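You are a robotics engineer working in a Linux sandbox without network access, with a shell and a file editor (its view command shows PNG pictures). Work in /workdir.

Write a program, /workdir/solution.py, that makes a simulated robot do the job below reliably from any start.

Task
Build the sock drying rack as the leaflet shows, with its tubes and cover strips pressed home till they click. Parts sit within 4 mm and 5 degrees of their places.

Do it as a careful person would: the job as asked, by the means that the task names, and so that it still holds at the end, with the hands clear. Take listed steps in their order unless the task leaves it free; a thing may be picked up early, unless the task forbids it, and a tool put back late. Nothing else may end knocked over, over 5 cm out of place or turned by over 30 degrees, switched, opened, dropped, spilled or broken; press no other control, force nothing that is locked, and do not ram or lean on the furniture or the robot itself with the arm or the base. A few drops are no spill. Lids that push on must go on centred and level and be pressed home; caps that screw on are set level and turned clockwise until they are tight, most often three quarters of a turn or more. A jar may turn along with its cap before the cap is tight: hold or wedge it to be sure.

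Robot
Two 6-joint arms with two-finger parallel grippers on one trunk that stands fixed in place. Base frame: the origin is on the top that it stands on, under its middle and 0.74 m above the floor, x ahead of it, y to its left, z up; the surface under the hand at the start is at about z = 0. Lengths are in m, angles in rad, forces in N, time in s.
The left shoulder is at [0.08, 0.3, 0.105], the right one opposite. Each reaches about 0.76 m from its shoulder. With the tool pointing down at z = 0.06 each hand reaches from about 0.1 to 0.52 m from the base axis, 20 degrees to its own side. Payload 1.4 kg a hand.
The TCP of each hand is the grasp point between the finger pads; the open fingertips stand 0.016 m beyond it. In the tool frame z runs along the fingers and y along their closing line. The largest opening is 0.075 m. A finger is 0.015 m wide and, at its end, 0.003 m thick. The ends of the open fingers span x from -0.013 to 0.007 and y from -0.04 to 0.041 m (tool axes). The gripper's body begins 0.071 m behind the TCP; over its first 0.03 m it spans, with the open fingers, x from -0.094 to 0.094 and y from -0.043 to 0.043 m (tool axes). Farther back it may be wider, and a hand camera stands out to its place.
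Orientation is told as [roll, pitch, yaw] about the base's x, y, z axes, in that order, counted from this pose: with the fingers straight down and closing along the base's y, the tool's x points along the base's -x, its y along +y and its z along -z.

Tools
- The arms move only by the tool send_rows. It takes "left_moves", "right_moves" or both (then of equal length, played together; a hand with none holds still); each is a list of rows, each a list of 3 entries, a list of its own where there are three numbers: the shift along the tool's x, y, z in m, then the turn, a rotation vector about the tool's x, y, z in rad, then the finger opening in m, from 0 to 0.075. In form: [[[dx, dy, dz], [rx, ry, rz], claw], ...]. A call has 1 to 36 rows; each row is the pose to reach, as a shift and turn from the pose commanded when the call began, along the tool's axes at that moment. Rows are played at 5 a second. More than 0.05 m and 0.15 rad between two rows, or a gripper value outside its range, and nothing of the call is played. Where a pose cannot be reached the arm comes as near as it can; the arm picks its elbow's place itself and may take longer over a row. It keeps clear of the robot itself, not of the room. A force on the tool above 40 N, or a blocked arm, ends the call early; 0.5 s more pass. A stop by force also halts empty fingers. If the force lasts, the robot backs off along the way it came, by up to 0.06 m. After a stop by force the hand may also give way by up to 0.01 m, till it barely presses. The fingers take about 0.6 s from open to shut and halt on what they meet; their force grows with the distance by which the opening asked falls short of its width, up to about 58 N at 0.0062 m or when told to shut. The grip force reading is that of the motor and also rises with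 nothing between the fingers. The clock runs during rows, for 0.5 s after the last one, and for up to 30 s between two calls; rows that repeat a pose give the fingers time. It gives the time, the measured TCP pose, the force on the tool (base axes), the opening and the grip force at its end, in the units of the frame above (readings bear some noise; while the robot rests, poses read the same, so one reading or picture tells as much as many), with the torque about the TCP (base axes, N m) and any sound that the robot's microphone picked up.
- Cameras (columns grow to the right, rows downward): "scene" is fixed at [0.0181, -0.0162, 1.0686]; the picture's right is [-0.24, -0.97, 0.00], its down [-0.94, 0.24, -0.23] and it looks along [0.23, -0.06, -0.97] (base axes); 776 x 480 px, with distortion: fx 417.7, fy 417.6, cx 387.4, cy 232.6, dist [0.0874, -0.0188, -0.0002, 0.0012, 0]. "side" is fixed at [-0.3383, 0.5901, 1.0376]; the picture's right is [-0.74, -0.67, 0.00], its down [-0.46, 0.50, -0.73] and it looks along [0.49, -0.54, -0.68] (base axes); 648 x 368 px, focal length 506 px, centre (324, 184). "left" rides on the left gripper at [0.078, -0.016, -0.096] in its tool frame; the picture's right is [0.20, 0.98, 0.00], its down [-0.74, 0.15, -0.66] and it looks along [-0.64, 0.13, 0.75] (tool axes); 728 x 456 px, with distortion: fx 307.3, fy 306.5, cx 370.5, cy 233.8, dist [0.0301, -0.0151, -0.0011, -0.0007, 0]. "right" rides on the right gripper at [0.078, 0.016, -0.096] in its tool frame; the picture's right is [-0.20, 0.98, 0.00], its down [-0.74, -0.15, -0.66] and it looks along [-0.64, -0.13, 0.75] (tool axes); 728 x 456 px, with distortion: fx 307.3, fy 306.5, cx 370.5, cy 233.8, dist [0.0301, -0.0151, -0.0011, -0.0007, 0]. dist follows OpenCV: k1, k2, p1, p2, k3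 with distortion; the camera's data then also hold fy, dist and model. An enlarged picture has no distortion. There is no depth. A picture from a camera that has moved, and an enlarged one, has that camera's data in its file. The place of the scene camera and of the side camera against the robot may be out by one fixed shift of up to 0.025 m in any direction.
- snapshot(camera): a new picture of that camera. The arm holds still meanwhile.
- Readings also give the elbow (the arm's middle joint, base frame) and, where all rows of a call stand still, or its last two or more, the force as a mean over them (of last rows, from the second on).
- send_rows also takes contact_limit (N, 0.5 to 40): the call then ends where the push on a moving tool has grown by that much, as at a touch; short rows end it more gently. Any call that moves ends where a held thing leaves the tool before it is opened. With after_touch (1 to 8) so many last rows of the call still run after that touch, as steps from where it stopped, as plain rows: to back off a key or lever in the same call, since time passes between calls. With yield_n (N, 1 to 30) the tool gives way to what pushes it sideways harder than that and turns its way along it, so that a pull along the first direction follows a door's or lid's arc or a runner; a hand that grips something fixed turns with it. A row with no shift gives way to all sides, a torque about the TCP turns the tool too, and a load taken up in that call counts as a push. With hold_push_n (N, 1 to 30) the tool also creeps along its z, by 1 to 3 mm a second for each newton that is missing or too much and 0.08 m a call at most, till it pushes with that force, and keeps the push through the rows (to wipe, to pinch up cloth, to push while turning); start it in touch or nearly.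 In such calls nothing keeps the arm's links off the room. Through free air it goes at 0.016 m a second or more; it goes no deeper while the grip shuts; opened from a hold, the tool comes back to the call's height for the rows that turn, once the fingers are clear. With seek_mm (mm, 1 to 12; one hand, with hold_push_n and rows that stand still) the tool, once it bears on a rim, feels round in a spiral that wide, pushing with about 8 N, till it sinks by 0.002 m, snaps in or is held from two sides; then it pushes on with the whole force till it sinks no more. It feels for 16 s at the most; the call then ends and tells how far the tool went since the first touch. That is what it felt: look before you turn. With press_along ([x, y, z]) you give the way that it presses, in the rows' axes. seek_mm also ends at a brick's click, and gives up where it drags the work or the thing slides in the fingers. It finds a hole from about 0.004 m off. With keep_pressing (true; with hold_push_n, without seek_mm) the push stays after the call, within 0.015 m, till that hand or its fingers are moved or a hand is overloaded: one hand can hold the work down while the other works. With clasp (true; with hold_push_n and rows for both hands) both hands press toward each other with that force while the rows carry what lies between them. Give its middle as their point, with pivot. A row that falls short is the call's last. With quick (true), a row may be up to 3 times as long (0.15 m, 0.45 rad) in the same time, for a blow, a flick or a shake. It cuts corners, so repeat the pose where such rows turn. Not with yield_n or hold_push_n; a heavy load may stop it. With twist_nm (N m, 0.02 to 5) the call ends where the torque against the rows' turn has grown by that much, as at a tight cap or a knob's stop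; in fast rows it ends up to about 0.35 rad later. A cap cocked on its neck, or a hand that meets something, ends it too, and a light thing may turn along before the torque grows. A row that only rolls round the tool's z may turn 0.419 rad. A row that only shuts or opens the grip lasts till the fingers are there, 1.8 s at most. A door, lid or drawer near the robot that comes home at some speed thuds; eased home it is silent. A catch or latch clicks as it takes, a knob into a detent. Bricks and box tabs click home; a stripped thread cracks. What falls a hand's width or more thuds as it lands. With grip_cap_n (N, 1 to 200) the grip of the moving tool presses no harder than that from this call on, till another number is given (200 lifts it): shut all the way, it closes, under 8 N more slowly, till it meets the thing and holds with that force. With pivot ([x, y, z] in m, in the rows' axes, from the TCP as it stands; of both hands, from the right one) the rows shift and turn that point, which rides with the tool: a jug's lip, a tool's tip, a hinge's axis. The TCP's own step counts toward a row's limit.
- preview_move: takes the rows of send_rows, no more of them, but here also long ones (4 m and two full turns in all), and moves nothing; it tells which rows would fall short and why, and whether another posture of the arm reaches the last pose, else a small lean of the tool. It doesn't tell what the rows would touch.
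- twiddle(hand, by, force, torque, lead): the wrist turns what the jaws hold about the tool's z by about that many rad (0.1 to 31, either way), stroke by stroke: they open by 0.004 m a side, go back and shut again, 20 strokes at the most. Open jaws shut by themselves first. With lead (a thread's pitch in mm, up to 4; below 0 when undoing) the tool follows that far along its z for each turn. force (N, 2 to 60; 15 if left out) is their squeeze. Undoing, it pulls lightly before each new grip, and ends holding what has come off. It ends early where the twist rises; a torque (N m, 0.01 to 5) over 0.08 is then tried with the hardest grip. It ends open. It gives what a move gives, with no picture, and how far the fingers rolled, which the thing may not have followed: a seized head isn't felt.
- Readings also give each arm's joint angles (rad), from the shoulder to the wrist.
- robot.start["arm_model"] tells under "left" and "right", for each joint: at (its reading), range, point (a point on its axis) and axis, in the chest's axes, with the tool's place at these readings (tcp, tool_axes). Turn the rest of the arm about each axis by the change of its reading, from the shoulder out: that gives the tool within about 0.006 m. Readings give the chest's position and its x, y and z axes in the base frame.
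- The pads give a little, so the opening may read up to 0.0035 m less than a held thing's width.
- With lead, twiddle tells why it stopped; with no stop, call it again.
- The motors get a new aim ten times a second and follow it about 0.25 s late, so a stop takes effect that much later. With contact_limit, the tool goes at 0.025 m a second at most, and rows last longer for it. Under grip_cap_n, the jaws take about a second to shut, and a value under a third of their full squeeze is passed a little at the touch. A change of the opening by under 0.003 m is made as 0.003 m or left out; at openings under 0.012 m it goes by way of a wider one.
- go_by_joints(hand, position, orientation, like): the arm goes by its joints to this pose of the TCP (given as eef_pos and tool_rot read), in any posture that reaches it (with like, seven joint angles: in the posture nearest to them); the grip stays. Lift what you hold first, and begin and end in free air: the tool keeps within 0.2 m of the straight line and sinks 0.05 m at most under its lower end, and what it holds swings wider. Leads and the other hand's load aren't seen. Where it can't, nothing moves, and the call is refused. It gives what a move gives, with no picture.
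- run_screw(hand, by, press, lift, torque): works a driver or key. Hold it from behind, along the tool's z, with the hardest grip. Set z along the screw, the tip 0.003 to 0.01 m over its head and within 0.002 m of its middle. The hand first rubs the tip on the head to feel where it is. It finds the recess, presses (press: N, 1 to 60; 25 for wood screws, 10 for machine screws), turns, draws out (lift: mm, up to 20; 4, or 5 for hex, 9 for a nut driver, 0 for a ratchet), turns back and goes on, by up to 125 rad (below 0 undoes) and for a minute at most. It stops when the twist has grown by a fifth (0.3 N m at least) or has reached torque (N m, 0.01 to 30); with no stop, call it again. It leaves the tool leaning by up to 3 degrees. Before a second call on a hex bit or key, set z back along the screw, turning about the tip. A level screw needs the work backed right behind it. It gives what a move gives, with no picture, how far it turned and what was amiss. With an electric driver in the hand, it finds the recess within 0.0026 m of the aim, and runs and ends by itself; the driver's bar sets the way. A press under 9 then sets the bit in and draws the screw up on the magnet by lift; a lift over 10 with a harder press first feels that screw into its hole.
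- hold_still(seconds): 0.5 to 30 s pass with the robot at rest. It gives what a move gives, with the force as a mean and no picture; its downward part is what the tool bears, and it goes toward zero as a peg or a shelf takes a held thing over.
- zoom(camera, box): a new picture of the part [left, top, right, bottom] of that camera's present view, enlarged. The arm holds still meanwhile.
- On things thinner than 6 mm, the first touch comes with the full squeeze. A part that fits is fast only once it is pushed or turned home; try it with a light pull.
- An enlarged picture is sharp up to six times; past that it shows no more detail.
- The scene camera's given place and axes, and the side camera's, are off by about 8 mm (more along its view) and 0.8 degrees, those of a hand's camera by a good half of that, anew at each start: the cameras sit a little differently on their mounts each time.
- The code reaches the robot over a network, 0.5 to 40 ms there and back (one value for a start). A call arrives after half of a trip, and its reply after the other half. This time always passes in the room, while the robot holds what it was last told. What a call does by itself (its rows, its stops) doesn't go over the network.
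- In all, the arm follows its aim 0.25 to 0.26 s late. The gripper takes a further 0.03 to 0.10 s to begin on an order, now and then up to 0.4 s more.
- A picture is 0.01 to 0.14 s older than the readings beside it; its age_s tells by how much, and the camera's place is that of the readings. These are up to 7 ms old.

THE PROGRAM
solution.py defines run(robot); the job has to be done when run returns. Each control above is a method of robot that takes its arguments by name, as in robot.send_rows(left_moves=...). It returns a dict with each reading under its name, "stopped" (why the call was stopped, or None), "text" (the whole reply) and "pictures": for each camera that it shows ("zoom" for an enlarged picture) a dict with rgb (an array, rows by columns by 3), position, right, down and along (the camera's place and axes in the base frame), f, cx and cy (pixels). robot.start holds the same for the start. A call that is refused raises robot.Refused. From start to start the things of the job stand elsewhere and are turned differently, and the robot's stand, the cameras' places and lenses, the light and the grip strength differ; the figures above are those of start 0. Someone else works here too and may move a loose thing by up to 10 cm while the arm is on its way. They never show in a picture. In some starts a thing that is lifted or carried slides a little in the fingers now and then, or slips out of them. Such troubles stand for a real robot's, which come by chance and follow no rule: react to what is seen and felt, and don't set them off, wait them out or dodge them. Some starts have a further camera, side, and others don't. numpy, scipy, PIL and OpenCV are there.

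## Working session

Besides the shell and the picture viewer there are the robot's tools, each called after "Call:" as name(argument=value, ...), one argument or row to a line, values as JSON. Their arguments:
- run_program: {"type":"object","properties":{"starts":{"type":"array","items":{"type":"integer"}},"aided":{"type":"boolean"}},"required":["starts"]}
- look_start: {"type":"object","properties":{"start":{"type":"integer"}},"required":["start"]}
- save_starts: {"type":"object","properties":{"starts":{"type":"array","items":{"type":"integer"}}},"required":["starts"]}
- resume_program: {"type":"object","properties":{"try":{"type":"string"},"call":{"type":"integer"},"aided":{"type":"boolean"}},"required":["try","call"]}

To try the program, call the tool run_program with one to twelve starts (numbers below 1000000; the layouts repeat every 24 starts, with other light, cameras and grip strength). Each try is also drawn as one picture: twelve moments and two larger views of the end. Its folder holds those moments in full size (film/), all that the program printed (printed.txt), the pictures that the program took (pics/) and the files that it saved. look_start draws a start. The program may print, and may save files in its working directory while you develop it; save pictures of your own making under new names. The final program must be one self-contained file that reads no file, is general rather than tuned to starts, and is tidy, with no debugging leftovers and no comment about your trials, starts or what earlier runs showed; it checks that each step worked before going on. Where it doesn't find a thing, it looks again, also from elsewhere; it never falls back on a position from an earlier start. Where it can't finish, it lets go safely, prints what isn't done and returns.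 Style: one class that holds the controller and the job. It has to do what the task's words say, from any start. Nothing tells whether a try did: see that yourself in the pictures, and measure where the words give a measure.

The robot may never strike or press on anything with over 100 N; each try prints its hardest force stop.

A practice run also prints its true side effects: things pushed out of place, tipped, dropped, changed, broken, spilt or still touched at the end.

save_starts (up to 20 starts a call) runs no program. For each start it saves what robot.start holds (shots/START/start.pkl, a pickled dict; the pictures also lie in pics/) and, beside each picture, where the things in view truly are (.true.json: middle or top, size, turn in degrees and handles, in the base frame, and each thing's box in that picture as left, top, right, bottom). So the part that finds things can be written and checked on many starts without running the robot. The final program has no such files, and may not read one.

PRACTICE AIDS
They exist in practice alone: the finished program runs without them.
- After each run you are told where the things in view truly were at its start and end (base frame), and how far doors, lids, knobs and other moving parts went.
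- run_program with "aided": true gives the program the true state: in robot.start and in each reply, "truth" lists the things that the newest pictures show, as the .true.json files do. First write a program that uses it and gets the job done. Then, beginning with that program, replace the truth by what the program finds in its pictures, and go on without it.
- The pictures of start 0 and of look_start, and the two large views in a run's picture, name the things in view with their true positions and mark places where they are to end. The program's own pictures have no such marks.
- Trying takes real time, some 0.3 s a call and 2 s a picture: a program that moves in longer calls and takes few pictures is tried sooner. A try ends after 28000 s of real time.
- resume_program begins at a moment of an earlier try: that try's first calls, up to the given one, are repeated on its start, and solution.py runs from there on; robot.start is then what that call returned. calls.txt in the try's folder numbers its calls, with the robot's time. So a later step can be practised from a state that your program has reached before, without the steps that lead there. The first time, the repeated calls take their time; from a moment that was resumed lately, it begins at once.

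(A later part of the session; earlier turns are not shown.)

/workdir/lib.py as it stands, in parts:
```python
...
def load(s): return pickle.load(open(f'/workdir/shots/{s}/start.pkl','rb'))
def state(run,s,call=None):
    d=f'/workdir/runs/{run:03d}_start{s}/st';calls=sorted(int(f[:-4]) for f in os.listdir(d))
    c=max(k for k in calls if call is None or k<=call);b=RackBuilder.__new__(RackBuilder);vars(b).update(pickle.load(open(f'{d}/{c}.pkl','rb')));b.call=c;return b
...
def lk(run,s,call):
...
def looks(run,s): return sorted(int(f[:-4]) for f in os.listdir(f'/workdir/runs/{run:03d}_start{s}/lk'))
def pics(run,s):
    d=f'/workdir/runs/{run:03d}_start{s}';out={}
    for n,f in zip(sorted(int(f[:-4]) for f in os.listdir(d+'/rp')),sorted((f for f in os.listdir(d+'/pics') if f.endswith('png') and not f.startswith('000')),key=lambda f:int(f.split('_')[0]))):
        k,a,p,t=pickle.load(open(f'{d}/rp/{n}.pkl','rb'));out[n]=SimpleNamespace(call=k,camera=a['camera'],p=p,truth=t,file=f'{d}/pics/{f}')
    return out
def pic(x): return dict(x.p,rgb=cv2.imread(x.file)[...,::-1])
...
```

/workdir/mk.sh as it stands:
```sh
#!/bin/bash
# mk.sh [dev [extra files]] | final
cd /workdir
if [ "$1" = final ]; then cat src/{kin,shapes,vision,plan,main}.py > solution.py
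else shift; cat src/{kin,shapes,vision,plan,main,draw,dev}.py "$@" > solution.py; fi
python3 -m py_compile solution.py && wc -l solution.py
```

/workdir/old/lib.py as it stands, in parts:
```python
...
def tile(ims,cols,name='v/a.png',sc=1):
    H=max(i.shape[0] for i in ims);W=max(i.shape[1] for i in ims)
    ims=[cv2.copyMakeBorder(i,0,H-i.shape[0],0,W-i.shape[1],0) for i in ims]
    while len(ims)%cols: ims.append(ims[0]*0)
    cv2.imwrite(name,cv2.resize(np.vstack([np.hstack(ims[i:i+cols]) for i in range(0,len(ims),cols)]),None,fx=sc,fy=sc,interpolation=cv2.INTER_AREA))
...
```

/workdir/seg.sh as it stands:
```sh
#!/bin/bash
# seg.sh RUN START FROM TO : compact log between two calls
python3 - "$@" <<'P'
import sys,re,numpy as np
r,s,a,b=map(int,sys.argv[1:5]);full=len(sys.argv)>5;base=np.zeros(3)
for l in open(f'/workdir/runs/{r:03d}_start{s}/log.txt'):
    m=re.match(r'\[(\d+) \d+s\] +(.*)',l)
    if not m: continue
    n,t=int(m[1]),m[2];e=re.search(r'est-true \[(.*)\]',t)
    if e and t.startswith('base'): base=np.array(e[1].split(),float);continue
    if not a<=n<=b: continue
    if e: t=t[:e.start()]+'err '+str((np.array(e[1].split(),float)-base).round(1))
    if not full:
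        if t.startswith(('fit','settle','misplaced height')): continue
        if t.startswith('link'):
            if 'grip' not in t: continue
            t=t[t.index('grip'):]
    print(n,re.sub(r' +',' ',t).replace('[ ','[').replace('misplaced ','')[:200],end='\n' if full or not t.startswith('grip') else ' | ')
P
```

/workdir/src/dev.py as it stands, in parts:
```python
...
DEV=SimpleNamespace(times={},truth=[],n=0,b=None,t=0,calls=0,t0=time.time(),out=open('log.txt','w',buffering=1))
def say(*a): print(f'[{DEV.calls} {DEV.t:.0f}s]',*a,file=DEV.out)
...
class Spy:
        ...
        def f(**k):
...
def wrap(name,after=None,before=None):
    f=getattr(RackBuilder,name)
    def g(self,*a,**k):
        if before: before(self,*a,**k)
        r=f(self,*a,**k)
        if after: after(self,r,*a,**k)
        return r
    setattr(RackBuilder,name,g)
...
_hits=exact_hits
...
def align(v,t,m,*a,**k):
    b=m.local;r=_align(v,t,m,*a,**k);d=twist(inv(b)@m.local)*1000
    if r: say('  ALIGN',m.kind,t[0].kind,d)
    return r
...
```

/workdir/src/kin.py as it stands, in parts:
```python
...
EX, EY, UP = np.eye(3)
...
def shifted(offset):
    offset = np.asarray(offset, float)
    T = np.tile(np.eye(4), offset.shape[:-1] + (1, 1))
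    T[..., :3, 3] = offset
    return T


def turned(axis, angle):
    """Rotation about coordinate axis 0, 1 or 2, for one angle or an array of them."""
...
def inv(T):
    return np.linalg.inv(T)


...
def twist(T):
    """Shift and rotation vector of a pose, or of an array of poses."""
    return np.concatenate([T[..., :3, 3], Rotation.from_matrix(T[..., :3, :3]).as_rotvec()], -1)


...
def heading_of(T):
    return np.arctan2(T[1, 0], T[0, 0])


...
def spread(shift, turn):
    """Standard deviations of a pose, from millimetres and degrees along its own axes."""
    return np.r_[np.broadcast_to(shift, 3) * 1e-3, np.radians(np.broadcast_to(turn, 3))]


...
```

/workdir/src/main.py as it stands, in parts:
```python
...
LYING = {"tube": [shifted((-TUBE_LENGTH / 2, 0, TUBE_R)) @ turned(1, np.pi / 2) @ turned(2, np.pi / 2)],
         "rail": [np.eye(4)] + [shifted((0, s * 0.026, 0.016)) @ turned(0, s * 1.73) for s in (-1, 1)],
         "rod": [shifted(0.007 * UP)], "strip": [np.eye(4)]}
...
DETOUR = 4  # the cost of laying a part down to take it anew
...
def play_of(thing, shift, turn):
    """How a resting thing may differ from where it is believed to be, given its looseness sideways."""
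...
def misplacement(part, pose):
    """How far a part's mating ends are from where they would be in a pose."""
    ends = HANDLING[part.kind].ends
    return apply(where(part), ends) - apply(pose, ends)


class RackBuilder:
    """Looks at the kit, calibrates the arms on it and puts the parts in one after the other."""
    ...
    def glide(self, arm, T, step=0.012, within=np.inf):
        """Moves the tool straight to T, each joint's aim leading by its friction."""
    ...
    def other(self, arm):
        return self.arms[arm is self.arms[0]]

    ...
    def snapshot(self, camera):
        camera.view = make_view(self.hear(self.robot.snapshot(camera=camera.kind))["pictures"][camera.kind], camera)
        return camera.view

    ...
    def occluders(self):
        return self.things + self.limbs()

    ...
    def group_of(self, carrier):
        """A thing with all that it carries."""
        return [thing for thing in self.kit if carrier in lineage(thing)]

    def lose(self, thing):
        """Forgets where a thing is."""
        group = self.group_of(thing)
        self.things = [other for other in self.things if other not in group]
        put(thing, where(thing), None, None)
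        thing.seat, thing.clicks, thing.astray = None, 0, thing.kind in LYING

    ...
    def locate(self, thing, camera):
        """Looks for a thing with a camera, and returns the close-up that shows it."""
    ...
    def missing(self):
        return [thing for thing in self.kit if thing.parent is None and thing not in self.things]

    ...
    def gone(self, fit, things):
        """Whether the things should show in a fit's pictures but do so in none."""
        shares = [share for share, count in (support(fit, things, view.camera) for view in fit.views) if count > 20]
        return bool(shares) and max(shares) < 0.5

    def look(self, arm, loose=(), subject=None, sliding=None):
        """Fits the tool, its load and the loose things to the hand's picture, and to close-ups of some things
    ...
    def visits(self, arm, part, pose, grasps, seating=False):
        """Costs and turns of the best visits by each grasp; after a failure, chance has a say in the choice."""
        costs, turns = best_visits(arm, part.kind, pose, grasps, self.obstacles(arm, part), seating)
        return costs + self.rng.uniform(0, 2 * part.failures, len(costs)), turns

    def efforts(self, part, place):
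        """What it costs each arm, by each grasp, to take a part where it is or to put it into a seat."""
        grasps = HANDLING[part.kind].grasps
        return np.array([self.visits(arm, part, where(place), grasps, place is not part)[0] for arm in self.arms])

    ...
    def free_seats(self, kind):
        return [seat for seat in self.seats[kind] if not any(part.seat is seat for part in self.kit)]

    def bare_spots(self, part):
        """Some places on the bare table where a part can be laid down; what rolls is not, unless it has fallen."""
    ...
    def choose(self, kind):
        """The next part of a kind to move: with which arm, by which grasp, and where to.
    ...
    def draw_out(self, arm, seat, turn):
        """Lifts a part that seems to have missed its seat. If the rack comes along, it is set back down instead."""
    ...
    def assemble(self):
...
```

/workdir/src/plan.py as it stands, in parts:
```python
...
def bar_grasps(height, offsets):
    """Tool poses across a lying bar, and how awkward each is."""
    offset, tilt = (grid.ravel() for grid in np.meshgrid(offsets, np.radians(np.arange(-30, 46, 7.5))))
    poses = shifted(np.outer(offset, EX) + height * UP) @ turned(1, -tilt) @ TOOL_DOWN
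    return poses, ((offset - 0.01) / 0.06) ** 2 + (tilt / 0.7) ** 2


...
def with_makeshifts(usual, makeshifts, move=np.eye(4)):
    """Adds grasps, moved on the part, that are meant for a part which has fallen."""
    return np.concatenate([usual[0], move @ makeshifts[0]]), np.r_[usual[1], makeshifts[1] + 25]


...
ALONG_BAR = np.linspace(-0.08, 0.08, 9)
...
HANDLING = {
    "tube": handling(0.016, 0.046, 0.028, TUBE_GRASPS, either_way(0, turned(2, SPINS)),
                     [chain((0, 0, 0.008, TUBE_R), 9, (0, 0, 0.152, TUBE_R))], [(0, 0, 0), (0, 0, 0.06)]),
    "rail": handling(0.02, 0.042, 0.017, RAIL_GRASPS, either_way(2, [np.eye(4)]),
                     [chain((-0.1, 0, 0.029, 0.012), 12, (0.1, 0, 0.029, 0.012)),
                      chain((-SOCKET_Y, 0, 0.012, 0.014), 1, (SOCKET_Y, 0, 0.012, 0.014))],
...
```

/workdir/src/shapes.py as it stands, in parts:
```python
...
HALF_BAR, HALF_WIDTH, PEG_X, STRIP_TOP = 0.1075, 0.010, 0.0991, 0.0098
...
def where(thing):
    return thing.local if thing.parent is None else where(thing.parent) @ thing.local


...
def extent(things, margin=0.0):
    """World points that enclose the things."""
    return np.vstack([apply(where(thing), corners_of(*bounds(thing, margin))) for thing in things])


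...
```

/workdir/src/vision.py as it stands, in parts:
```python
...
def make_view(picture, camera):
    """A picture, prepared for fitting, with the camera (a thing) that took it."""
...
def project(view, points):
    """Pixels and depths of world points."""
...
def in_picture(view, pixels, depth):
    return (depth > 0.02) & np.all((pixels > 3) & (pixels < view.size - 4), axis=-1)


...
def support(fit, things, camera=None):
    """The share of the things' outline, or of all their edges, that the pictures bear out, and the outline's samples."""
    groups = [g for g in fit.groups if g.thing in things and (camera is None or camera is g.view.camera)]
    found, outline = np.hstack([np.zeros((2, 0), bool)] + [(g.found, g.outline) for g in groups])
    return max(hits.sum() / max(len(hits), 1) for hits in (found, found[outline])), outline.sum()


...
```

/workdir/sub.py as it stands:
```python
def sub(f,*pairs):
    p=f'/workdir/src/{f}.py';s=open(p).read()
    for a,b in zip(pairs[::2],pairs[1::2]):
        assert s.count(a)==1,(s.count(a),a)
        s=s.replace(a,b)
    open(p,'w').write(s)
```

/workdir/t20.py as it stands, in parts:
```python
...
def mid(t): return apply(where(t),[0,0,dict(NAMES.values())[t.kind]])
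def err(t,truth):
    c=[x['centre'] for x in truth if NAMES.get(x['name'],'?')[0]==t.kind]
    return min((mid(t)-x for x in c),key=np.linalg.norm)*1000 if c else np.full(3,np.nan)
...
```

```bash
cd /workdir && PYTHONPATH=. python3 - <<'E'
from sub import sub
sub('main',
'''    def draw_out(self, arm, seat):
        """Lifts a part that seems to have missed its seat. If the rack comes along, it is set back down instead."""
        rack, T = self.group_of(self.base), where(arm.tool)
        self.glide(arm, shifted((HANDLING[arm.load.kind].depth + 0.005) * UP) @ T)
        stuck = seat.parent and self.gone(self.look(arm, subject=rack), rack)
''','''    def draw_out(self, arm, seat, turn):
        """Lifts a part that seems to have missed its seat. If the rack comes along, it is set back down instead."""
        rack, T, depth = self.group_of(self.base), where(arm.tool), HANDLING[arm.load.kind].depth
        engaged = seat.parent is self.base and misplacement(arm.load, where(seat) @ turn)[:, 2].min() < depth - 0.005
        self.glide(arm, shifted((depth + 0.01) * UP) @ T)
        stuck = engaged and self.gone(self.look(arm, [self.base], rack), rack)
''','''not self.draw_out(arm, seat):''','''not self.draw_out(arm, seat, turn):''')
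sub('dev','''wrap('play',lambda s,r,a,*k,**kw:DEV.trail.append(where(a.tool)[:3,3]))
''','''DEV.joints=open('joints.txt','w',buffering=1)
def played(s,r,a,*k,**kw):
    DEV.trail.append(where(a.tool)[:3,3]);names=[f.name for f in traceback.extract_stack() if f.name not in('g','played')][-3:]
    print(DEV.calls,a.hand,'/'.join(names),a.load.kind if a.load else '-',*np.r_[DEV.q0,a.command-a.sag,a.sag+np.zeros(6),a.q].round(4).tolist(),file=DEV.joints)
wrap('play',played,lambda s,a,*k,**kw:setattr(DEV,'q0',a.q))
wrap('draw_out',lambda s,r,*a:r or say('!! STUCK'))
''','''b.troubles=RuntimeError,ValueError,robot.Refused;b.assemble()''','''b.troubles=RuntimeError,ValueError,robot.Refused
            for a in b.arms: a.sag=0;a.in_step=False
            b.outset=b.snapshot(b.scene);b.assemble()''',
'''wrap('look',lambda s,r,a,loose=(),*k,**kw:''','''_hits=exact_hits
def exact_hits(F,t):
    r=_hits(F,t);say('  hits',r);return r
wrap('look',lambda s,r,a,loose=(),*k,**kw:''')
E
cat > t37.py <<'E'
# replays looks: t37.py run:start:call ...
from t20 import *
np.set_printoptions(precision=1,suppress=True,linewidth=200)
G=RackBuilder.look.__globals__;_h=G['exact_hits']
def h(*a): r=_h(*a);print(' hits',r,end='');return r
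G['exact_hits']=h
for a in sys.argv[1:]:
    r,s,c=map(int,a.split(':'));c=max(k for k in looks(r,s) if k<=c)
    b=lk(r,s,c);arm,loose,subject,sl=b.extra;p=arm.load or sl;m=mid(p);t=time.time();print(a,p.kind,end='')
    b.look(*b.extra);print(' moved',(mid(p)-m)*1000,'err',err(p,b.robot.truth),'base err',err(b.base,b.robot.truth),round(time.time()-t,1))
E
python3 t37.py 26:403:560 26:403:567 26:403:580 26:403:660 25:309:65 25:309:69 25:311:185 26:400:64 25:317:150 26:407:160 26:411:234 26:411:243 26:406:822
for k in tube rail rod strip; do python3 t20.py 26 402,409,410,405 1 5 $k 2>&1 | tail -12; done
```

```text
26:403:560 strip hits 145 hits 0 moved [-39.9 -80.1  -0. ] err [13.5 -0.6 -0. ] base err [15.6 -5.2  0. ] 0.3
26:403:567 strip hits 147 hits 79 moved [-15.8 -54.9  -0. ] err [11.8 -7.  -0. ] base err [15.6 -5.2  0. ] 0.2
26:403:580 strip hits 247 hits 126 moved [ 4.8 49.   0.7] err [16.8 -7.1 -0.4] base err [15.8 -5.1  0. ] 0.9
26:403:660 strip hits 239 hits 184 moved [ 4.9 70.8  0.3] err [16.8 -4.5 -0.5] base err [15.7 -5.   0. ] 1.1
25:309:65 tube hits 118 hits 127 moved [-1.   0.8 -0.8] err [18.2  0.4  0.3] base err [18.1 -0.1  0. ] 0.8
25:309:69 tube hits 181 hits 149 moved [-0.6 -0.2 24.3] err [17.9  1.  -0. ] base err [18.  -0.2  0. ] 0.9
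25:311:185 tube hits 84 hits 113 moved [-0.1  0.6  3.4] err [ -3.6 -11.8   2.9] base err [ -3.5 -11.2   0. ] 0.8
26:400:64 tube hits 225 hits 166 moved [  4.8   1.2 -22.8] err [  1.9 -15.9   0.3] base err [  1.5 -16.9   0. ] 0.9
25:317:150 tube hits 162 hits 130 moved [ -2.7  -1.6 -14.7] err [ -9.3 -11.9   0.3] base err [-10.1 -12.5   0. ] 1.1
26:407:160 tube hits 68 hits 70 moved [-1.1  1.2  1.1] err [-13.3  -8.9   1.3] base err [-13.3  -8.5   0. ] 0.6
26:411:234 rail hits 118 hits 20 moved [ -4.5 -82.6  -0. ] err [-9.9  4.3 -0.5] base err [-4.8  5.   0. ] 0.4
26:411:243 rail hits 156 hits 62 moved [  3.3 -67.9  -0. ] err [-9.9  4.2 -0.5] base err [-4.9  5.   0. ] 0.4
26:406:822 strip hits 79 hits 77 moved [-0.   0.1 -0. ] err [ 54.5 -20.7  -0. ] base err [ 26.3 -10.7   0.1] 0.4
409 122 tube W d [  -9.54   -2.36 -114.97] moved [-0.  0.  0.] err [-0.56  3.82 -1.82]
{'tube': [6, 3, 1]} 0.9037651220957438
{'rail': [7, 4, 0]} 0.8593806879861015
{'rod': [14, 11, 0]} 1.0682569912501745
{'strip': [6, 4, 0]} 1.2200533548990886
```

```bash
cd /workdir; (python3 t20.py 26 402,409,410,405,408 1 2 > v/a.txt 2>&1 &); python3 t20.py 25 303,305,307,313,315 0.35 2 2>&1 | tail -14; sleep 15; tail -14 v/a.txt
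```

```text
303 466 rod W d [-7.72 -0.5  16.92] moved [-0.  0. -0.] err [ 1.36 -7.02  1.91]
305 216 tube W d [ 9.78  1.47 33.65] moved [-0.  0. -0.] err [0.88 0.42 7.41]
315 463 rod - d [  5.86   2.01 -27.31] moved [0. 0. 0.] err [ 1.75 -6.27  0.65]
{'tube': [35, 6, 1], 'rail': [17, 0, 0], 'rod': [40, 10, 2], 'strip': [21, 6, 0]} 0.9102833566412462
```

```bash
cd /workdir && cat mk2.sh; cat exp/drop.py; ./mk.sh dev && time ./mk2.sh "3 slide:3" "8 move:6" 2>&1 | tail -8 | cut -c1-600
```

```text
#!/bin/bash
# mk2.sh "S faults" "S faults" : two mock runs side by side
cd /workdir; rm -rf runs/000_*; ./mk.sh dev >/dev/null
timeout 560 python3 mock.py $1 > /tmp/m1.txt 2>&1 & timeout 560 python3 mock.py $2 > /tmp/m2.txt 2>&1; wait
tail -qn 4 /tmp/m1.txt /tmp/m2.txt | cut -c1-160; ./brief.sh 0 | cut -c1-1200
# dev only: lets go of parts on purpose, to practise the recovery
_S=int(re.search(r'start(\d+)',os.getcwd())[1]);_R=np.random.default_rng(_S)
PLAN={'tube':[[2,4],[],[3],[]][_S%4],'rail':[[],[1],[],[2]][_S%4],'rod':[[3],[2,5],[1,4],[2,6]][_S%4],'strip':[[1],[2],[1,2],[1]][_S%4]}
DEV.seen={};DEV.due=None
def _note(s,r,a,p,g):
    L=DEV.seen.setdefault(p.kind,[])
    if p.serial not in L:
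        L.append(p.serial)
        if len(L) in PLAN[p.kind]: DEV.due=_R.choice(['glide','travel','travel','shake'])
wrap('take_hold',_note)
_play=RackBuilder.play
def _dropping(s,a,ps,opening=None):
    if a.load and DEV.due==sys._getframe(1).f_code.co_name:
        DEV.due=None;ps=list(ps)[:max(1,int(len(ps)*_R.uniform(.3,.9)))];_play(s,a,ps);say('!! DROP',a.load.kind,mid(a.load)*1000)
        _play(s,a,[ps[-1]]*3,HANDLING[a.load.kind].width+.012);return _play(s,a,[ps[-1]]*3,0)
    return _play(s,a,ps,opening)
RackBuilder.play=_dropping
2013 solution.py
real 96 cpu 93 {'send_rows': (397, 5), 'snapshotscene': (19, 1), 'zoomscene': (95, 6), 'snapshotleft': (20, 2), 'snapshotright': (59, 5), 'zoomleft': (41, 4), '
mock 3 seated 14 clicks 6
the rail or its seat is not where it should be
real 97 cpu 95 {'send_rows': (392, 5), 'snapshotscene': (21, 1), 'zoomscene': (96, 6), 'snapshotleft': (57, 5), 'snapshotright': (21, 2), 'zoomleft': (12, 1), '
mock 8 seated 14 clicks 6
000_start3 51:r-tube*. 98:r-tube*. 137:r-tube*. 180:r-tube*. 219:r-rail. 257:r-rail. 295:l-rod. 332:r-rod. 376:r-rod. 419:l-rod. 458:r-rod. 501:l-rod nw. 532:r-strip. P* 585:r-strip. P*
000_start8 54:r-tube*. 93:r-tube*. 131:l-tube*. 168:r-tube*. 200:r-rail. 239:l-rail <259 the rail or its seat is not where it should be > <266 LOSE base [327.9 129.2  17. ]>. 297:l-rod. 336:l-rod. 375:l-rod. 414:l-rod. 453:l-rod. 492:l-rod. 531:l-strip. P* 587:l-strip. P*
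real	1m38.376s
user	3m5.828s
sys	0m2.523s
```

```bash
cd /workdir && cat v/a.txt; cat > t38.py <<'E'
# synthetic lengthwise slides of 4..12 mm: how often they are caught
from t20 import *
np.set_printoptions(precision=1,suppress=True,linewidth=200)
G=RackBuilder.look.__globals__;_h=G['exact_hits'];H=[]
def h(F,t): r=_h(F,t);H.append((int(r),int(sum(np.sum(g.found&(np.abs(g.miss)<3*g.noise)) for g in F.groups if g.thing is t)),int(sum(np.sum(~g.found&g.outline) for g in F.groups if g.thing is t))));return r
G['exact_hits']=h;_al=G['align'];M=[]
def al(v,t,m,*a,**k):
    x=m.local;r=_al(v,t,m,*a,**k);M.append(twist(inv(x)@m.local));return r
G['align']=al
run=int(sys.argv[1]);rng=np.random.default_rng(2);stat={}
for s in map(int,sys.argv[2].split(',')):
    off=np.zeros(3)
    for c in looks(run,s)[::2]:
        b=lk(run,s,c);arm,loose,subject,sl=b.extra
        if not arm.load or not sl: continue
        d=rng.uniform(4,12)*rng.choice([-1,1]);arm.held_at=arm.held_at@shifted(d*EX/1000);H.clear();M.clear()
        b.look(*b.extra);e=err(b.base,b.robot.truth);off=off if np.isnan(e[0]) else e
        e=err(arm.load,b.robot.truth)-off;bad=np.linalg.norm(e)>3.5;k=stat.setdefault(arm.load.kind,[0,0]);k[0]+=1;k[1]+=int(bad)
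        if bad: print(s,c,arm.load.kind,'W' if b.other(arm).watching else '-',round(d,1),'align',sum(M)[[0,2,4]]*1000,H,'err',e)
print(stat)
E
(python3 t38.py 26 402,409,410,405,408,411 > v/a.txt 2>&1 &); python3 t38.py 25 303,305,307,313,315,319 2>&1 | tail -24; sleep 25; cat v/a.txt
```

```text
402 114 tube W d [  -9.54   -2.36 -114.97] moved [-52.24   1.75 -23.52] err [  8.46  -7.43 -59.94]
409 122 tube W d [ 10.62  -5.07 -90.22] moved [-12.77   7.78  52.34] err [-0.64  4.36 -1.88]
409 291 rail W d [ -6.64  -5.8  148.16] moved [   0.87    9.97 -193.15] err [-1.76  2.62  5.51]
410 613 strip W d [ -16.58    0.52 -118.59] moved [0. 0. 0.] err [  1.02 -11.52  -2.29]
405 58 tube W d [-16.95  -1.37 -78.47] moved [-0.  0.  0.] err [  0.64   0.2  -16.98]
405 105 tube W d [ 17.58  -2.72 140.48] moved [-12.82  -5.43  -5.8 ] err [ 2.4  -5.88 -0.35]
405 316 rod W d [ 12.1   -0.92 111.81] moved [ 0.  0. -0.] err [14.24 -0.25  0.22]
{'tube': [35, 23, 4], 'rail': [17, 11, 1], 'rod': [38, 36, 1], 'strip': [24, 18, 1]} 1.091630636600026
305 163 tube W -10.6 align [ 0.  0. -0.] [] err [  0.9  -0.5 -10.9]
305 208 tube W 6.7 align [-5.  0.  0.] [(147, 147, 1), (146, 146, 9)] err [ 0.7 -1.   5.6]
319 672 strip W 6.3 align [-7.  0. -0.] [(209, 342, 16), (211, 288, 50)] err [7.4 0.2 0.1]
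{'tube': [41, 2], 'rail': [21, 0], 'rod': [54, 0], 'strip': [24, 1]}
409 122 tube W 7.3 align [-5. -0. -0.] [(142, 142, 2), (122, 122, 18)] err [-0.7  4.5 -1.9]
410 613 strip W 4.4 align [-0.  0. -0.] [] err [ 0.4  5.5 -0.2]
408 779 strip W -6.1 align [ 5. -0. -0.] [(224, 252, 32), (307, 326, 46)] err [ 1.6 -4.1 -0.8]
411 470 rod - 6.2 align [ 0.  0. -0.] [] err [ 2.4 -5.6  0.6]
411 600 strip W 5.9 align [-0.  0. -0.] [] err [3.6 1.1 0.2]
{'tube': [41, 1], 'rail': [20, 0], 'rod': [48, 1], 'strip': [27, 3]}
```

```bash
cd /workdir && PYTHONPATH=. python3 - <<'E'
from sub import sub
sub('vision','''def exact_hits(fit, thing):
    """How many samples of a thing's outline lie right on an edge in the pictures."""
    return sum(np.sum(g.found & g.outline & (np.abs(g.miss) < 3 * g.noise)) for g in fit.groups if g.thing is thing)
''','''def agreement(fit, thing):
    """How many of a thing's samples lie right on an edge in the pictures, less some for the outline that is missing."""
    return sum(np.sum(g.found & (np.abs(g.miss) < 3 * g.noise)) - 0.3 * np.sum(g.outline & ~g.found)
               for g in fit.groups if g.thing is thing)
''')
sub('main','exact_hits(rival, part) > exact_hits(fit, part) + 4','agreement(rival, part) > agreement(fit, part) + 3',
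'''        return any([align(views, [part], thing, self.occluders(), 1, **limits) for limits in (across, {"x": 110})])''',
'''        lengthwise = {"x": 40 if part.kind == "tube" else 110}
        return any([align(views, [part], thing, self.occluders(), 1, **limits) for limits in (across, lengthwise)])''')
E
sed -i 's/exact_hits/agreement/g' src/dev.py t37.py t38.py
python3 - <<'E'
from lib import *
P=pics(26,404)
ims=[cv2.imread(P[n].file) for n in (896,1084,1093,1105,1113,901)]
tile(ims,3,sc=0.8)
print([x for x in P[896].truth if 'strip' in x['name']])
E
```

```text
[{'name': 'cover strip', 'centre': [0.251, -0.206, 0.027], 'size': [0.02, 0.215, 0.01], 'yaw': -109.0, 'tilt': 90, 'foot_top_z': [0.0, 0.054]}, {'name': 'cover strip', 'centre': [0.188, 0.118, 0.194], 'size': [0.02, 0.215, 0.01], 'yaw': -82.0, 'tilt': 0, 'foot_top_z': [0.189, 0.199]}]
```

View /workdir/v/a.png

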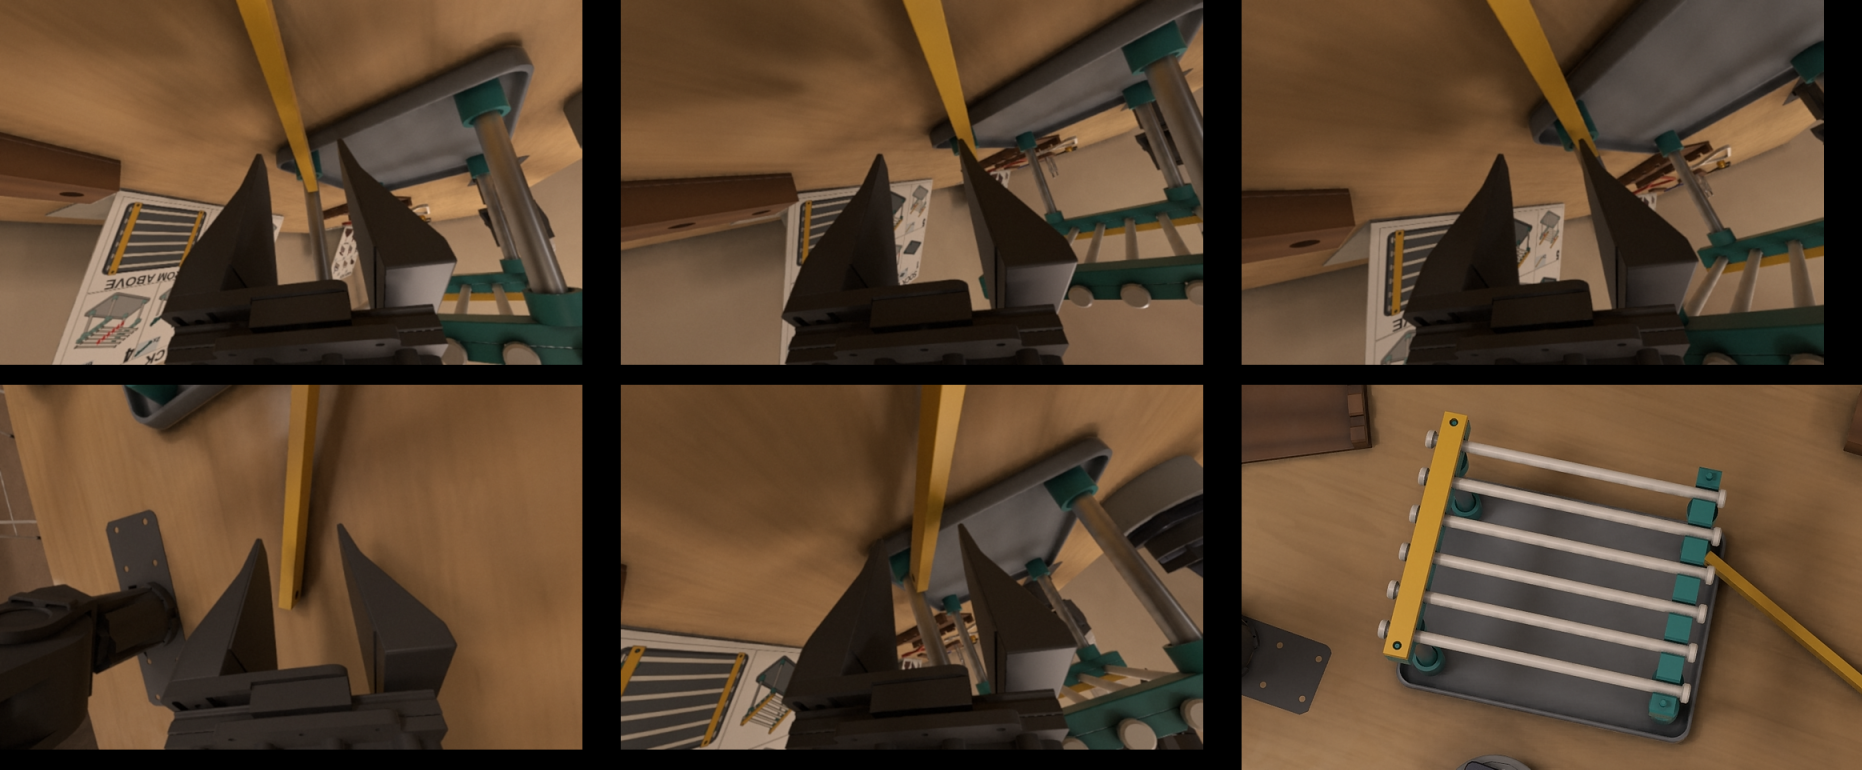

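```bash
cd /workdir && cat t30.py; grep -n "\.width" src/*.py mock.py; PYTHONPATH=. python3 - <<'E'
from sub import sub
sub('plan',
'''def handling(width, opening, depth, grasps, alike, beads, ends, leeway=(0,)):
    """How a kind of part is handled: `depth` is how far it goes into its seat, `alike` are the turns
    that leave it looking the same, and `leeway` the steps by which the hand may be askew where reach is short."""
    return SimpleNamespace(width=width, opening=opening, depth=depth, grasps=grasps[0], awkward=grasps[1],
''','''def handling(widths, opening, depth, grasps, alike, beads, ends, leeway=(0,)):
    """How a kind of part is handled: `widths` are the gaps of a grip along its y and its z, `depth` is how far it
    goes into its seat, `alike` are the turns that leave it looking the same, and `leeway` the steps by which
    the hand may be askew where reach is short."""
    return SimpleNamespace(widths=widths, opening=opening, depth=depth, grasps=grasps[0], awkward=grasps[1],
''',
'''HANDLING = {
    "tube": handling(0.016,''','''STRIP_GRASPS = with_makeshifts(bar_grasps(0.0175, ALONG_BAR), bar_grasps(0.012, ALONG_BAR[::2]),
                               shifted(STRIP_TOP / 2 * UP) @ turned(0, -np.pi / 2))
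HANDLING = {
    "tube": handling((0.016, 0.016),''',
'handling(0.02, 0.042, 0.017,','handling((0.02, 0.022), 0.042, 0.017,',
'handling(0.01, 0.028,','handling((0.01, 0.01), 0.028,',
'handling(0.02, 0.042, 0.008, bar_grasps(0.0175, ALONG_BAR),','handling((0.02, 0.01), 0.042, 0.008, STRIP_GRASPS,',
'handling(0, 0, 0.006,','handling((0, 0), 0, 0.006,',
'how.width, load','how.widths[0], load')
sub('main',
'''         "rod": [shifted(0.007 * UP)], "strip": [np.eye(4)]}
''','''         "rod": [shifted(0.007 * UP)],
         "strip": [np.eye(4), shifted((0, STRIP_TOP / 2, HALF_WIDTH)) @ turned(0, np.pi / 2)]}
LAYING = {**LYING, "strip": [np.eye(4), shifted(0.014 * UP) @ turned(0, 0.85)]}  # one on edge is left to tip over
''',
'''self.rng.choice(LYING[part.kind][:None''','''self.rng.choice(LAYING[part.kind][:None''',
'''take[i] + via + (via + give[j] + how.awkward).min() + DETOUR''','''take[i] + via + (via + give[j] + how.awkward).min(initial=100) + DETOUR''',
'''        return -0.004 < arm.gap - HANDLING[part.kind].width < 0.003''',
'''        sideways = abs(where(part)[:3, 2] @ where(arm.tool)[:3, 1]) > 0.7
        return -0.004 < arm.gap - HANDLING[part.kind].widths[int(sideways)] < 0.003''')
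E
sed -i 's/\.width+/.widths[0]+/' exp/drop.py; sed -i 's/\]\.width\b/].widths[0]/g' mock.py; grep -n "width" mock.py
```

```text
# t30.py RUN START [CALL] : why a stray part can't be taken
from lib import *
b=state(*map(int,sys.argv[1:]));p=[t for t in b.kit if t.astray and not t.seat][0];how=HANDLING[p.kind]
beads=load_beads(p.kind,inv(where(p))[None])
print(p.kind,'near',[(t.kind,round(float(d)*1000)) for t in b.things+[b.body] if t is not p for d in distance_to(obstacles_of([t]),beads[...,:3],beads[...,3]) if d<.03])
take=b.efforts(p,p);give=np.min([b.efforts(p,s) for s in b.free_seats(p.kind)],0);m=how.awkward>24
print('take',np.isfinite(take[:,m]).sum(1),np.isfinite(take[:,~m]).sum(1),'give',np.isfinite(give[:,m]).sum(1),'both',np.isfinite(take+give).sum(1))
b.things=[p];print('take alone',np.isfinite(b.efforts(p,p)).sum(1))
src/main.py:513:        return -0.004 < arm.gap - HANDLING[part.kind].width < 0.003
src/plan.py:244:                        clearance(arm, q[3], how.width, load, obstacles) - 0.006], 0)
mock.py:86:                    if t.kind in m.seats and o<HANDLING[t.kind].width<a.gap and distance_to(obstacles_of([t]),apply(where(a.tool),[[(0,0,.008)]]),0)[0]<.006:
mock.py:87:                        a.load=t;t.seat=None;t.clicks=0;put(t,where(t),a.tool,None);t.local[1,3]-=apply(t.local,(0,0,TRUE[t.kind][1]))[1];a.gap=HANDLING[t.kind].width-.001;m.picks+=1;m.due=m.t+m.rng.uniform(2.5,5);break
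86:                    if t.kind in m.seats and o<HANDLING[t.kind].widths[0]<a.gap and distance_to(obstacles_of([t]),apply(where(a.tool),[[(0,0,.008)]]),0)[0]<.006:
87:                        a.load=t;t.seat=None;t.clicks=0;put(t,where(t),a.tool,None);t.local[1,3]-=apply(t.local,(0,0,TRUE[t.kind][1]))[1];a.gap=HANDLING[t.kind].widths[0]-.001;m.picks+=1;m.due=m.t+m.rng.uniform(2.5,5);break
```

```bash
cd /workdir && PYTHONPATH=. python3 - <<'E'
from sub import sub
sub('plan','bar_grasps(0.012, ALONG_BAR[::2])','bar_grasps(0.0175, ALONG_BAR[::2])')
sub('main','shifted(0.014 * UP) @ turned(0, 0.85)','shifted(0.012 * UP) @ turned(0, 0.9)')
E
cat > t39.py <<'E'
from t20 import *
np.set_printoptions(precision=1,suppress=True,linewidth=200)
b=state(26,404,892);P=pics(26,404);p=[t for t in b.kit if t.astray][0];b.lose(p)
for a in b.arms: a.sag=0
snap=min(n for n,x in P.items() if n>845 and x.call=='snapshot');Z=[x for n,x in P.items() if 845<n<875 and x.call=='zoom' and x.camera=='scene']
b.scene.view=b.outset=make_view(pic(P[snap]),b.scene);V=[make_view(pic(x),b.scene) for x in Z]
def cu(camera,things,margin=0):
    return max(V,key=lambda v:in_picture(v,*project(v,extent(things,margin/2))).sum()+v.focal[0]*1e-5)
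b.close_up=cu;_t=b.try_out
def t(*a): r=_t(*a);print('try',round(r[0],2),mid(p)*1000,where(p)[2,:3]*100);return r
b.try_out=t;print(bool(b.locate(p,b.scene)),mid(p)*1000,where(p)[2,:3]*100,err(p,Z[0].truth+Z[1].truth+Z[2].truth))
take=b.efforts(p,p);print('take',np.sort(take.ravel())[:8])
for k in range(3):
    t0=time.time();arm,part,g,seat=b.choose('strip');print(arm.hand,g[:3,3]*1000,where(seat)[:3,3]*1000,where(seat)[2,:3]*100,b.visits(arm,p,where(seat),g[None],True)[0],time.time()-t0)
E
python3 t39.py
```

```text
try 0.0 [196.6 -96.7 193.9] [ -0.1  -0.2 100. ]
try 0.0 [ 119.  -340.1    5. ] [ -0.  -0. 100.]
try 0.51 [ 227.8 -197.2   18. ] [14.6  0.1 98.9]
try 1.0 [ 231.4 -198.8   17.9] [ 9.8 99.5 -0.3]
try 0 [223.1 168.    5. ] [ -0.   -0.1 100. ]
try 0 [225.  169.9  10. ] [ -0. 100.   0.]
try 0 [ 74.2 144.6  21.6] [  0.   0. 100.]
try 0 [ 78.5 150.5  10. ] [  0. 100.   0.]
try 0 [164.4 123.  206.1] [-0.7  4.  99.9]
try 0 [160.8 125.3 210.9] [ -1.3 100.   -0.2]
True [ 231.4 -198.8   17.9] [ 9.8 99.5 -0.3] [-19.6   7.2  -9.1]
take [4.5 4.5 4.6 4.6 4.9 5.  5.1 5.1]
right [ 0.  17.5  4.9] [ 252.2 -443.5   12. ] [ 0.  78.3 62.2] [1.] 3.5270674228668213
right [-40.   17.5   4.9] [ 289.6 -469.    12. ] [ 0.  78.3 62.2] [0.7] 2.775570869445801
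right [ 0.  17.5  4.9] [ 246.7 -544.    12. ] [ 0.  78.3 62.2] [2.3] 3.651303768157959
```

```bash
cd /workdir && cat >> t39.py <<'E'
L=p.local
for c in (894,1082,1091,1103,1111):
  for extra in (0,2,4):
    c=min(k for k in looks(26,404) if k>=c);B=lk(26,404,c);q=B.extra[1][0];q.local=L;q.play=play_of(q,2,1)+spread(extra,extra/2);F=B.look(*B.extra)
    print(c,extra,err(q,B.robot.truth),where(q)[2,:3]*100,[np.round(support(F,[q],v.camera),2) for v in F.views])
E
sed -i 's/^for k in range(3)/for k in range(0)/' t39.py; python3 t39.py | tail -15; grep -m1 "base true" runs/026_start404/log.txt
```

```text
895 0 [-20.5   7.6  -8.9] [ 9.9 99.5  1.5] [array([  0.7, 123. ]), array([ 0.9, 38. ])]
895 2 [-22.8   7.5   0.8] [13.7 99.1  0.7] [array([  0.8, 130. ]), array([ 1., 36.])]
895 4 [-23.1   7.3   2.4] [13.7 99.1  1.2] [array([  0.8, 132. ]), array([ 0.9, 44. ])]
1083 0 [-19.9   6.8  -7.9] [ 9.9 99.5  0.1] [array([  0.6, 107. ]), array([  1., 135.])]
1083 2 [-22.    6.9   0.9] [14.4 99.   0.4] [array([ 0.9, 97. ]), array([  1., 136.])]
1083 4 [-22.1   6.9   1.4] [14.6 98.9  0.4] [array([ 0.9, 96. ]), array([  1., 137.])]
1092 0 [-19.7   6.7  -9. ] [10.1 99.5 -0.2] [array([ 0.5, 74. ]), array([ 1., 79.])]
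1092 2 [-22.4   6.6   2.2] [14.7 98.9  0.6] [array([ 1., 69.]), array([ 1., 85.])]
1092 4 [-22.6   6.6   2.9] [14.9 98.9  0.5] [array([ 0.9, 70. ]), array([ 1., 85.])]
1104 0 [-19.6   7.3  -8.3] [10.7 99.4 -0.2] [array([  0.9, 100. ]), array([  1., 145.])]
1104 2 [-21.3   7.4  -1.2] [15.9 98.7 -0.2] [array([  0.9, 102. ]), array([  1., 144.])]
1104 4 [-21.6   7.5   0.1] [16.3 98.7 -0. ] [array([  0.9, 102. ]), array([  1., 143.])]
1112 0 [-19.3   5.8 -12.2] [16.6 98.6 -0.1] [array([  0.2, 101. ]), array([ 0.9, 67. ])]
1112 2 [-22.2   6.4   0.9] [15.6 98.8 -0.5] [array([  0.8, 105. ]), array([ 0.9, 63. ])]
1112 4 [-22.3   6.1   1. ] [15.6 98.8 -0.6] [array([  0.8, 105. ]), array([ 0.9, 63. ])]
[8 21s] locate base True base true [202.   7.  17.] tilt 0 est-true [-21.2   7.7   0. ]
```

```bash
cd /workdir && PYTHONPATH=. python3 - <<'E'
from sub import sub
sub('main','part.play, expected = play_of(part, 2, 1), where(part)','part.play, expected = play_of(part, 2, 1) + part.astray * spread(2, 1), where(part)')
E
./mk2.sh "5 drop:13" "9 drop:7" 2>&1 | tail -8 | cut -c1-500; ./mk.sh dev; cp -r src old/src_027
```

```text
Not done: strip
real 144 cpu 143 {'send_rows': (374, 5), 'snapshotscene': (25, 1), 'zoomscene': (101, 6), 'snapshotleft': (10, 1), 'snapshotright': (63, 6), 'zoomleft': (44, 4)
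mock 5 seated 13 clicks 5
the rod has slipped out of the fingers
real 118 cpu 117 {'send_rows': (405, 6), 'snapshotscene': (21, 1), 'zoomscene': (120, 7), 'snapshotleft': (32, 3), 'snapshotright': (48, 4), 'zoomleft': (33, 3)
mock 9 seated 14 clicks 6
000_start5 49:r-tube*. 89:r-tube*. 129:r-tube*. 171:r-tube*. 212:r-rail. 254:r-rail. 294:r-rod. 333:r-rod. 373:r-rod. 413:r-rod. 452:r-rod. 493:l-rod. 532:r-strip <543 the strip has slipped out of the fingers > <544 LOSE strip [ 317.4 -413.3  176.6]> 556:r-strip. P* 610:l-strip <610 the place is out of reach > 612:l-strip <612 the place is out of reach > 614:l-strip <614 the place is out of reach > 616:l-strip <616 the place is out of reach > 618:l-strip <618 the place is out of reach > 620:l-st
000_start9 53:r-tube*. 93:r-tube*. 136:r-tube*. 175:r-tube*. 217:r-rail. 256:r-rail. 295:l-rod <307 the rod has slipped out of the fingers > <308 LOSE rod [222.2 -78.1 236.2]> 336:r-rod. 377:l-rod. 418:l-rod. 456:l-rod. 495:l-rod. 534:l-rod. 573:r-strip. P* 625:r-strip. P*
2021 solution.py
```

```bash
cd /workdir && ./seg.sh 0 5 608 612 | cut -c1-200; cat > t40.py <<'E'
from lib import *
np.set_printoptions(precision=1,suppress=True,linewidth=200)
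b=state(0,5,612);p=[t for t in b.kit if t.kind=='strip' and not t.seat][0];how=HANDLING['strip']
print(where(p)[:3,3]*1000,np.degrees(heading_of(where(p))),where(b.base)[:3,3]*1000)
take=b.efforts(p,p);s=b.free_seats('strip')[0];give=b.efforts(p,s);print(where(s)[:3,3]*1000)
m=how.awkward>24
print('take',np.isfinite(take[:,~m]).sum(1),np.isfinite(take[:,m]).sum(1),'give',np.isfinite(give[:,~m]).sum(1),np.isfinite(give[:,m]).sum(1),'both',np.isfinite(take+give).sum(1))
b.scene.view=make_view(load(5)['pictures']['scene'],b.scene);sp=b.bare_spots(p);print(len(sp),[np.isfinite(b.efforts(p,x)).sum(1) for x in sp])
E
python3 t40.py; sed -n 1,60p mock.py
```

```text
609 base [-0. -0. 0. 0.1 -0.2 -0. ]
610 base [0. 0.1 0. 0. 0. -0.3]
610 strip true [257. -302. 194.] tilt 0 err [0.2 0.4 0.4]
610 ==== PICK left strip [158.4 -496.3 10.3] grasp [-80. 0. 17.5] -30.0
610 !! TROUBLE RuntimeError: the place is out of reach IN ['assemble', 'advance', 'pick', 'best_turn']
611 base [-0. -0. 0. 0.2 -0.2 0. ]
612 base [0. 0. 0. -0. 0. -0.1]
612 strip true [257. -302. 194.] tilt 0 err [0.2 0.4 0.4]
612 ==== PICK left strip [158.4 -496.3 10.3] grasp [-80. 0. 17.5] -30.0
612 !! TROUBLE RuntimeError: the place is out of reach IN ['assemble', 'advance', 'pick', 'best_turn']
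[ 153.9 -498.6   10.2] 117.06453825445743 [ 279.6 -192.6    0. ]
[303.3 -83.  189.1]
take [0 0] [0 0] give [41 78] [0 0] both [0 0]
0 []
# crude offline stand-in for the robot (logic smoke test): mock.py S [fault ...]; faults: slide:N drop:N move:N (N = pick number)
import os,sys;os.environ['OPENBLAS_NUM_THREADS']='1'
from lib import *
from t3 import world
RGB=np.array([(35,110,105),(200,150,45),(200,185,175),(75,45,30),(35,30,28),(105,100,105),(125,115,110),(70,65,65)],np.float32)
TRUE={'base':('rack base',.017),'rail':('notched rail',.0235),'strip':('cover strip',.005),'rod':('drying rod',0),'tube':('upright tube',.08),'holder':('tube holder',.016)}
def cloud(t): return apply(where(t),t.shape.edges[:,:3]),np.abs(t.shape.edges[:,6])*np.hypot(*(t.shape.edges[:,3:6]@where(t)[:2,:3].T).T)
def bottom(t): p,r=cloud(t);return (p[:,2]-r).min()
class Mock:
    class Refused(Exception): pass
    def __init__(m,s,faults):
        m.W,m.base=world(s);m.start=load(s);m.seats=make_seats(m.base);m.faults=faults;m.picks=0;m.t=0;m.rng=np.random.default_rng(s);m.due=None
        m.arms={h:make_arm(h,m.start) for h in ARM_FOOT};m.cams={k:dict(p) for k,p in m.start['pictures'].items()}
        for a in m.arms.values(): a.aim=link_frames(a.q)[6];m.pose(a,a.q)
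        for k in('scene','left','right'): m.start['pictures'][k]=m.picture(k)
        m.start['truth']=m.truth()
    def truth(m): return [dict(name=TRUE[t.kind][0],centre=apply(where(t),(0,0,TRUE[t.kind][1])).round(3),tilt=round(np.degrees(np.arccos(min(1,abs(where(t)[2,2])))))) for t in m.W if t.kind in TRUE]
    def pose(m,a,q):
        a.q=q;F=true_frames(a.hand,a.errors,q)
        for i,l in a.links.items(): l.local=F[i]
        for s,f in zip((-1,1),a.fingers): f.local=shifted(s*a.gap/2*EY)
    def picture(m,k,box=None):
        p=dict(m.cams[k]);h,w=p['rgb'].shape[:2];p.pop('dist',0);p['fy']=p['f']
        if box: z=w/(box[2]-box[0]);p.update(f=p['f']*z,fy=p['f']*z,cx=(p['cx']-box[0])*z,cy=(p['cy']-box[1])*z)
        C=camera_pose(p) if k=='scene' else where(m.arms[k].camera);v,u=np.mgrid[:h,:w]
        rays=np.float32(np.stack([(u-p['cx'])/p['f'],(v-p['cy'])/p['f'],np.ones((h,w))],-1));im=np.tile(np.float32([150,115,80]),(h,w,1));Z=np.full((h,w),9.)
        for t in m.W+[x for a in m.arms.values() for x in[*a.links.values(),*a.fingers]]:
            T=inv(where(t))@C
            for so in t.shape.solids:
                if not hasattr(so,'v'):
                    from scipy.spatial import HalfspaceIntersection as H;so.v=H(so.planes,__import__('scipy.optimize').optimize.linprog([0,0,0,-1],np.c_[so.planes[:,:3],np.ones(len(so.planes))],-so.planes[:,3],bounds=(None,None)).x[:3]).intersections
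                V=apply(inv(T),so.v)
                if V[:,2].max()<.01: continue
                px=np.clip(V[:,:2]/np.maximum(V[:,2:],.005)*p['f']+(p['cx'],p['cy']),-2e4,2e4);lo=np.clip(px.min(0)-1,0,(w,h)).astype(int);hi=np.clip(px.max(0)+2,0,(w,h)).astype(int)
                if (hi<=lo).any(): continue
                M=np.zeros((hi-lo)[::-1],np.uint8);hl=cv2.convexHull(np.int32(px-lo+.5));cv2.fillConvexPoly(M,hl,1);cv2.polylines(M,[hl],True,1,2);i,j=np.nonzero(M);i+=lo[1];j+=lo[0]
                N=np.float32(so.planes[:,:3]@T[:3,:3]);sl=rays[i,j]@N.T+1e-9;cut=-np.float32(so.planes@T[:,3])/sl;e=np.where(sl<0,cut,-9);f=e.argmax(1);e=e.max(1)
                ok=(e>0)&(e<np.where(sl>0,cut,9).min(1))&(e<Z[i,j]);col=RGB[GREY if t.kind=='base' and so.colour==UNSEEN else so.colour]
                Z[i[ok],j[ok]]=e[ok];im[i[ok],j[ok]]=col*(.9+.14*(N@C[:3,:3].T@unit((.3,.2,1))))[f[ok],None]
        return dict(p,rgb=np.uint8(np.clip(cv2.GaussianBlur(im,(0,0),.6),0,255)))
    def snapshot(m,camera): return dict(text='',pictures={camera:m.picture(camera)},truth=m.truth())
    def zoom(m,camera,box): return dict(text='',pictures={'zoom':m.picture(camera,box)},truth=m.truth())
    def reply(m,text=''):
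        r=dict(text=text,stopped=None,time=m.t)
        for h,a in m.arms.items():
            T=shifted(ARM_FOOT[h])@link_frames(a.q)[6]@TOOL_DOWN
            r.update({h+'_eef_pos':T[:3,3],h+'_tool_rot':Rotation.from_matrix(T[:3,:3]).as_euler('xyz'),h+'_finger_gap':a.gap,h+'_joint angles':[0]*7,h+'_ft_force':0})
        return r
    def go_by_joints(m,hand,**k): a=m.arms[hand];a.aim=link_frames(a.q)[6];return m.reply()
    def hold_still(m,seconds): return m.reply()
    def seat_of(m,t):
        c=apply(where(t),(0,0,TRUE[t.kind][1]));s=min(m.seats[t.kind],key=lambda s:np.linalg.norm(where(s)[:2,3]-c[:2]))
        return (s,c[2]-TRUE[t.kind][1]-where(s)[2,3]) if np.linalg.norm(where(s)[:2,3]-c[:2])<.016 else (None,bottom(t)+.003)
    def under(m,a):
        tip=apply(where(a.tool),(.0015,0,.0145))
        for t in m.W:
            if t.seat and t.kind in PRESS_SPOTS and a.gap<.002 and covers(t,tip) and (t.kind=='strip' or tip[2]<.17): return t,tip[2]-cloud(t)[0][:,2].max()
        return None,1
    def height(m,a): return m.seat_of(a.load)[1] if a.load else m.under(a)[1]
    def fall(m,a):
```

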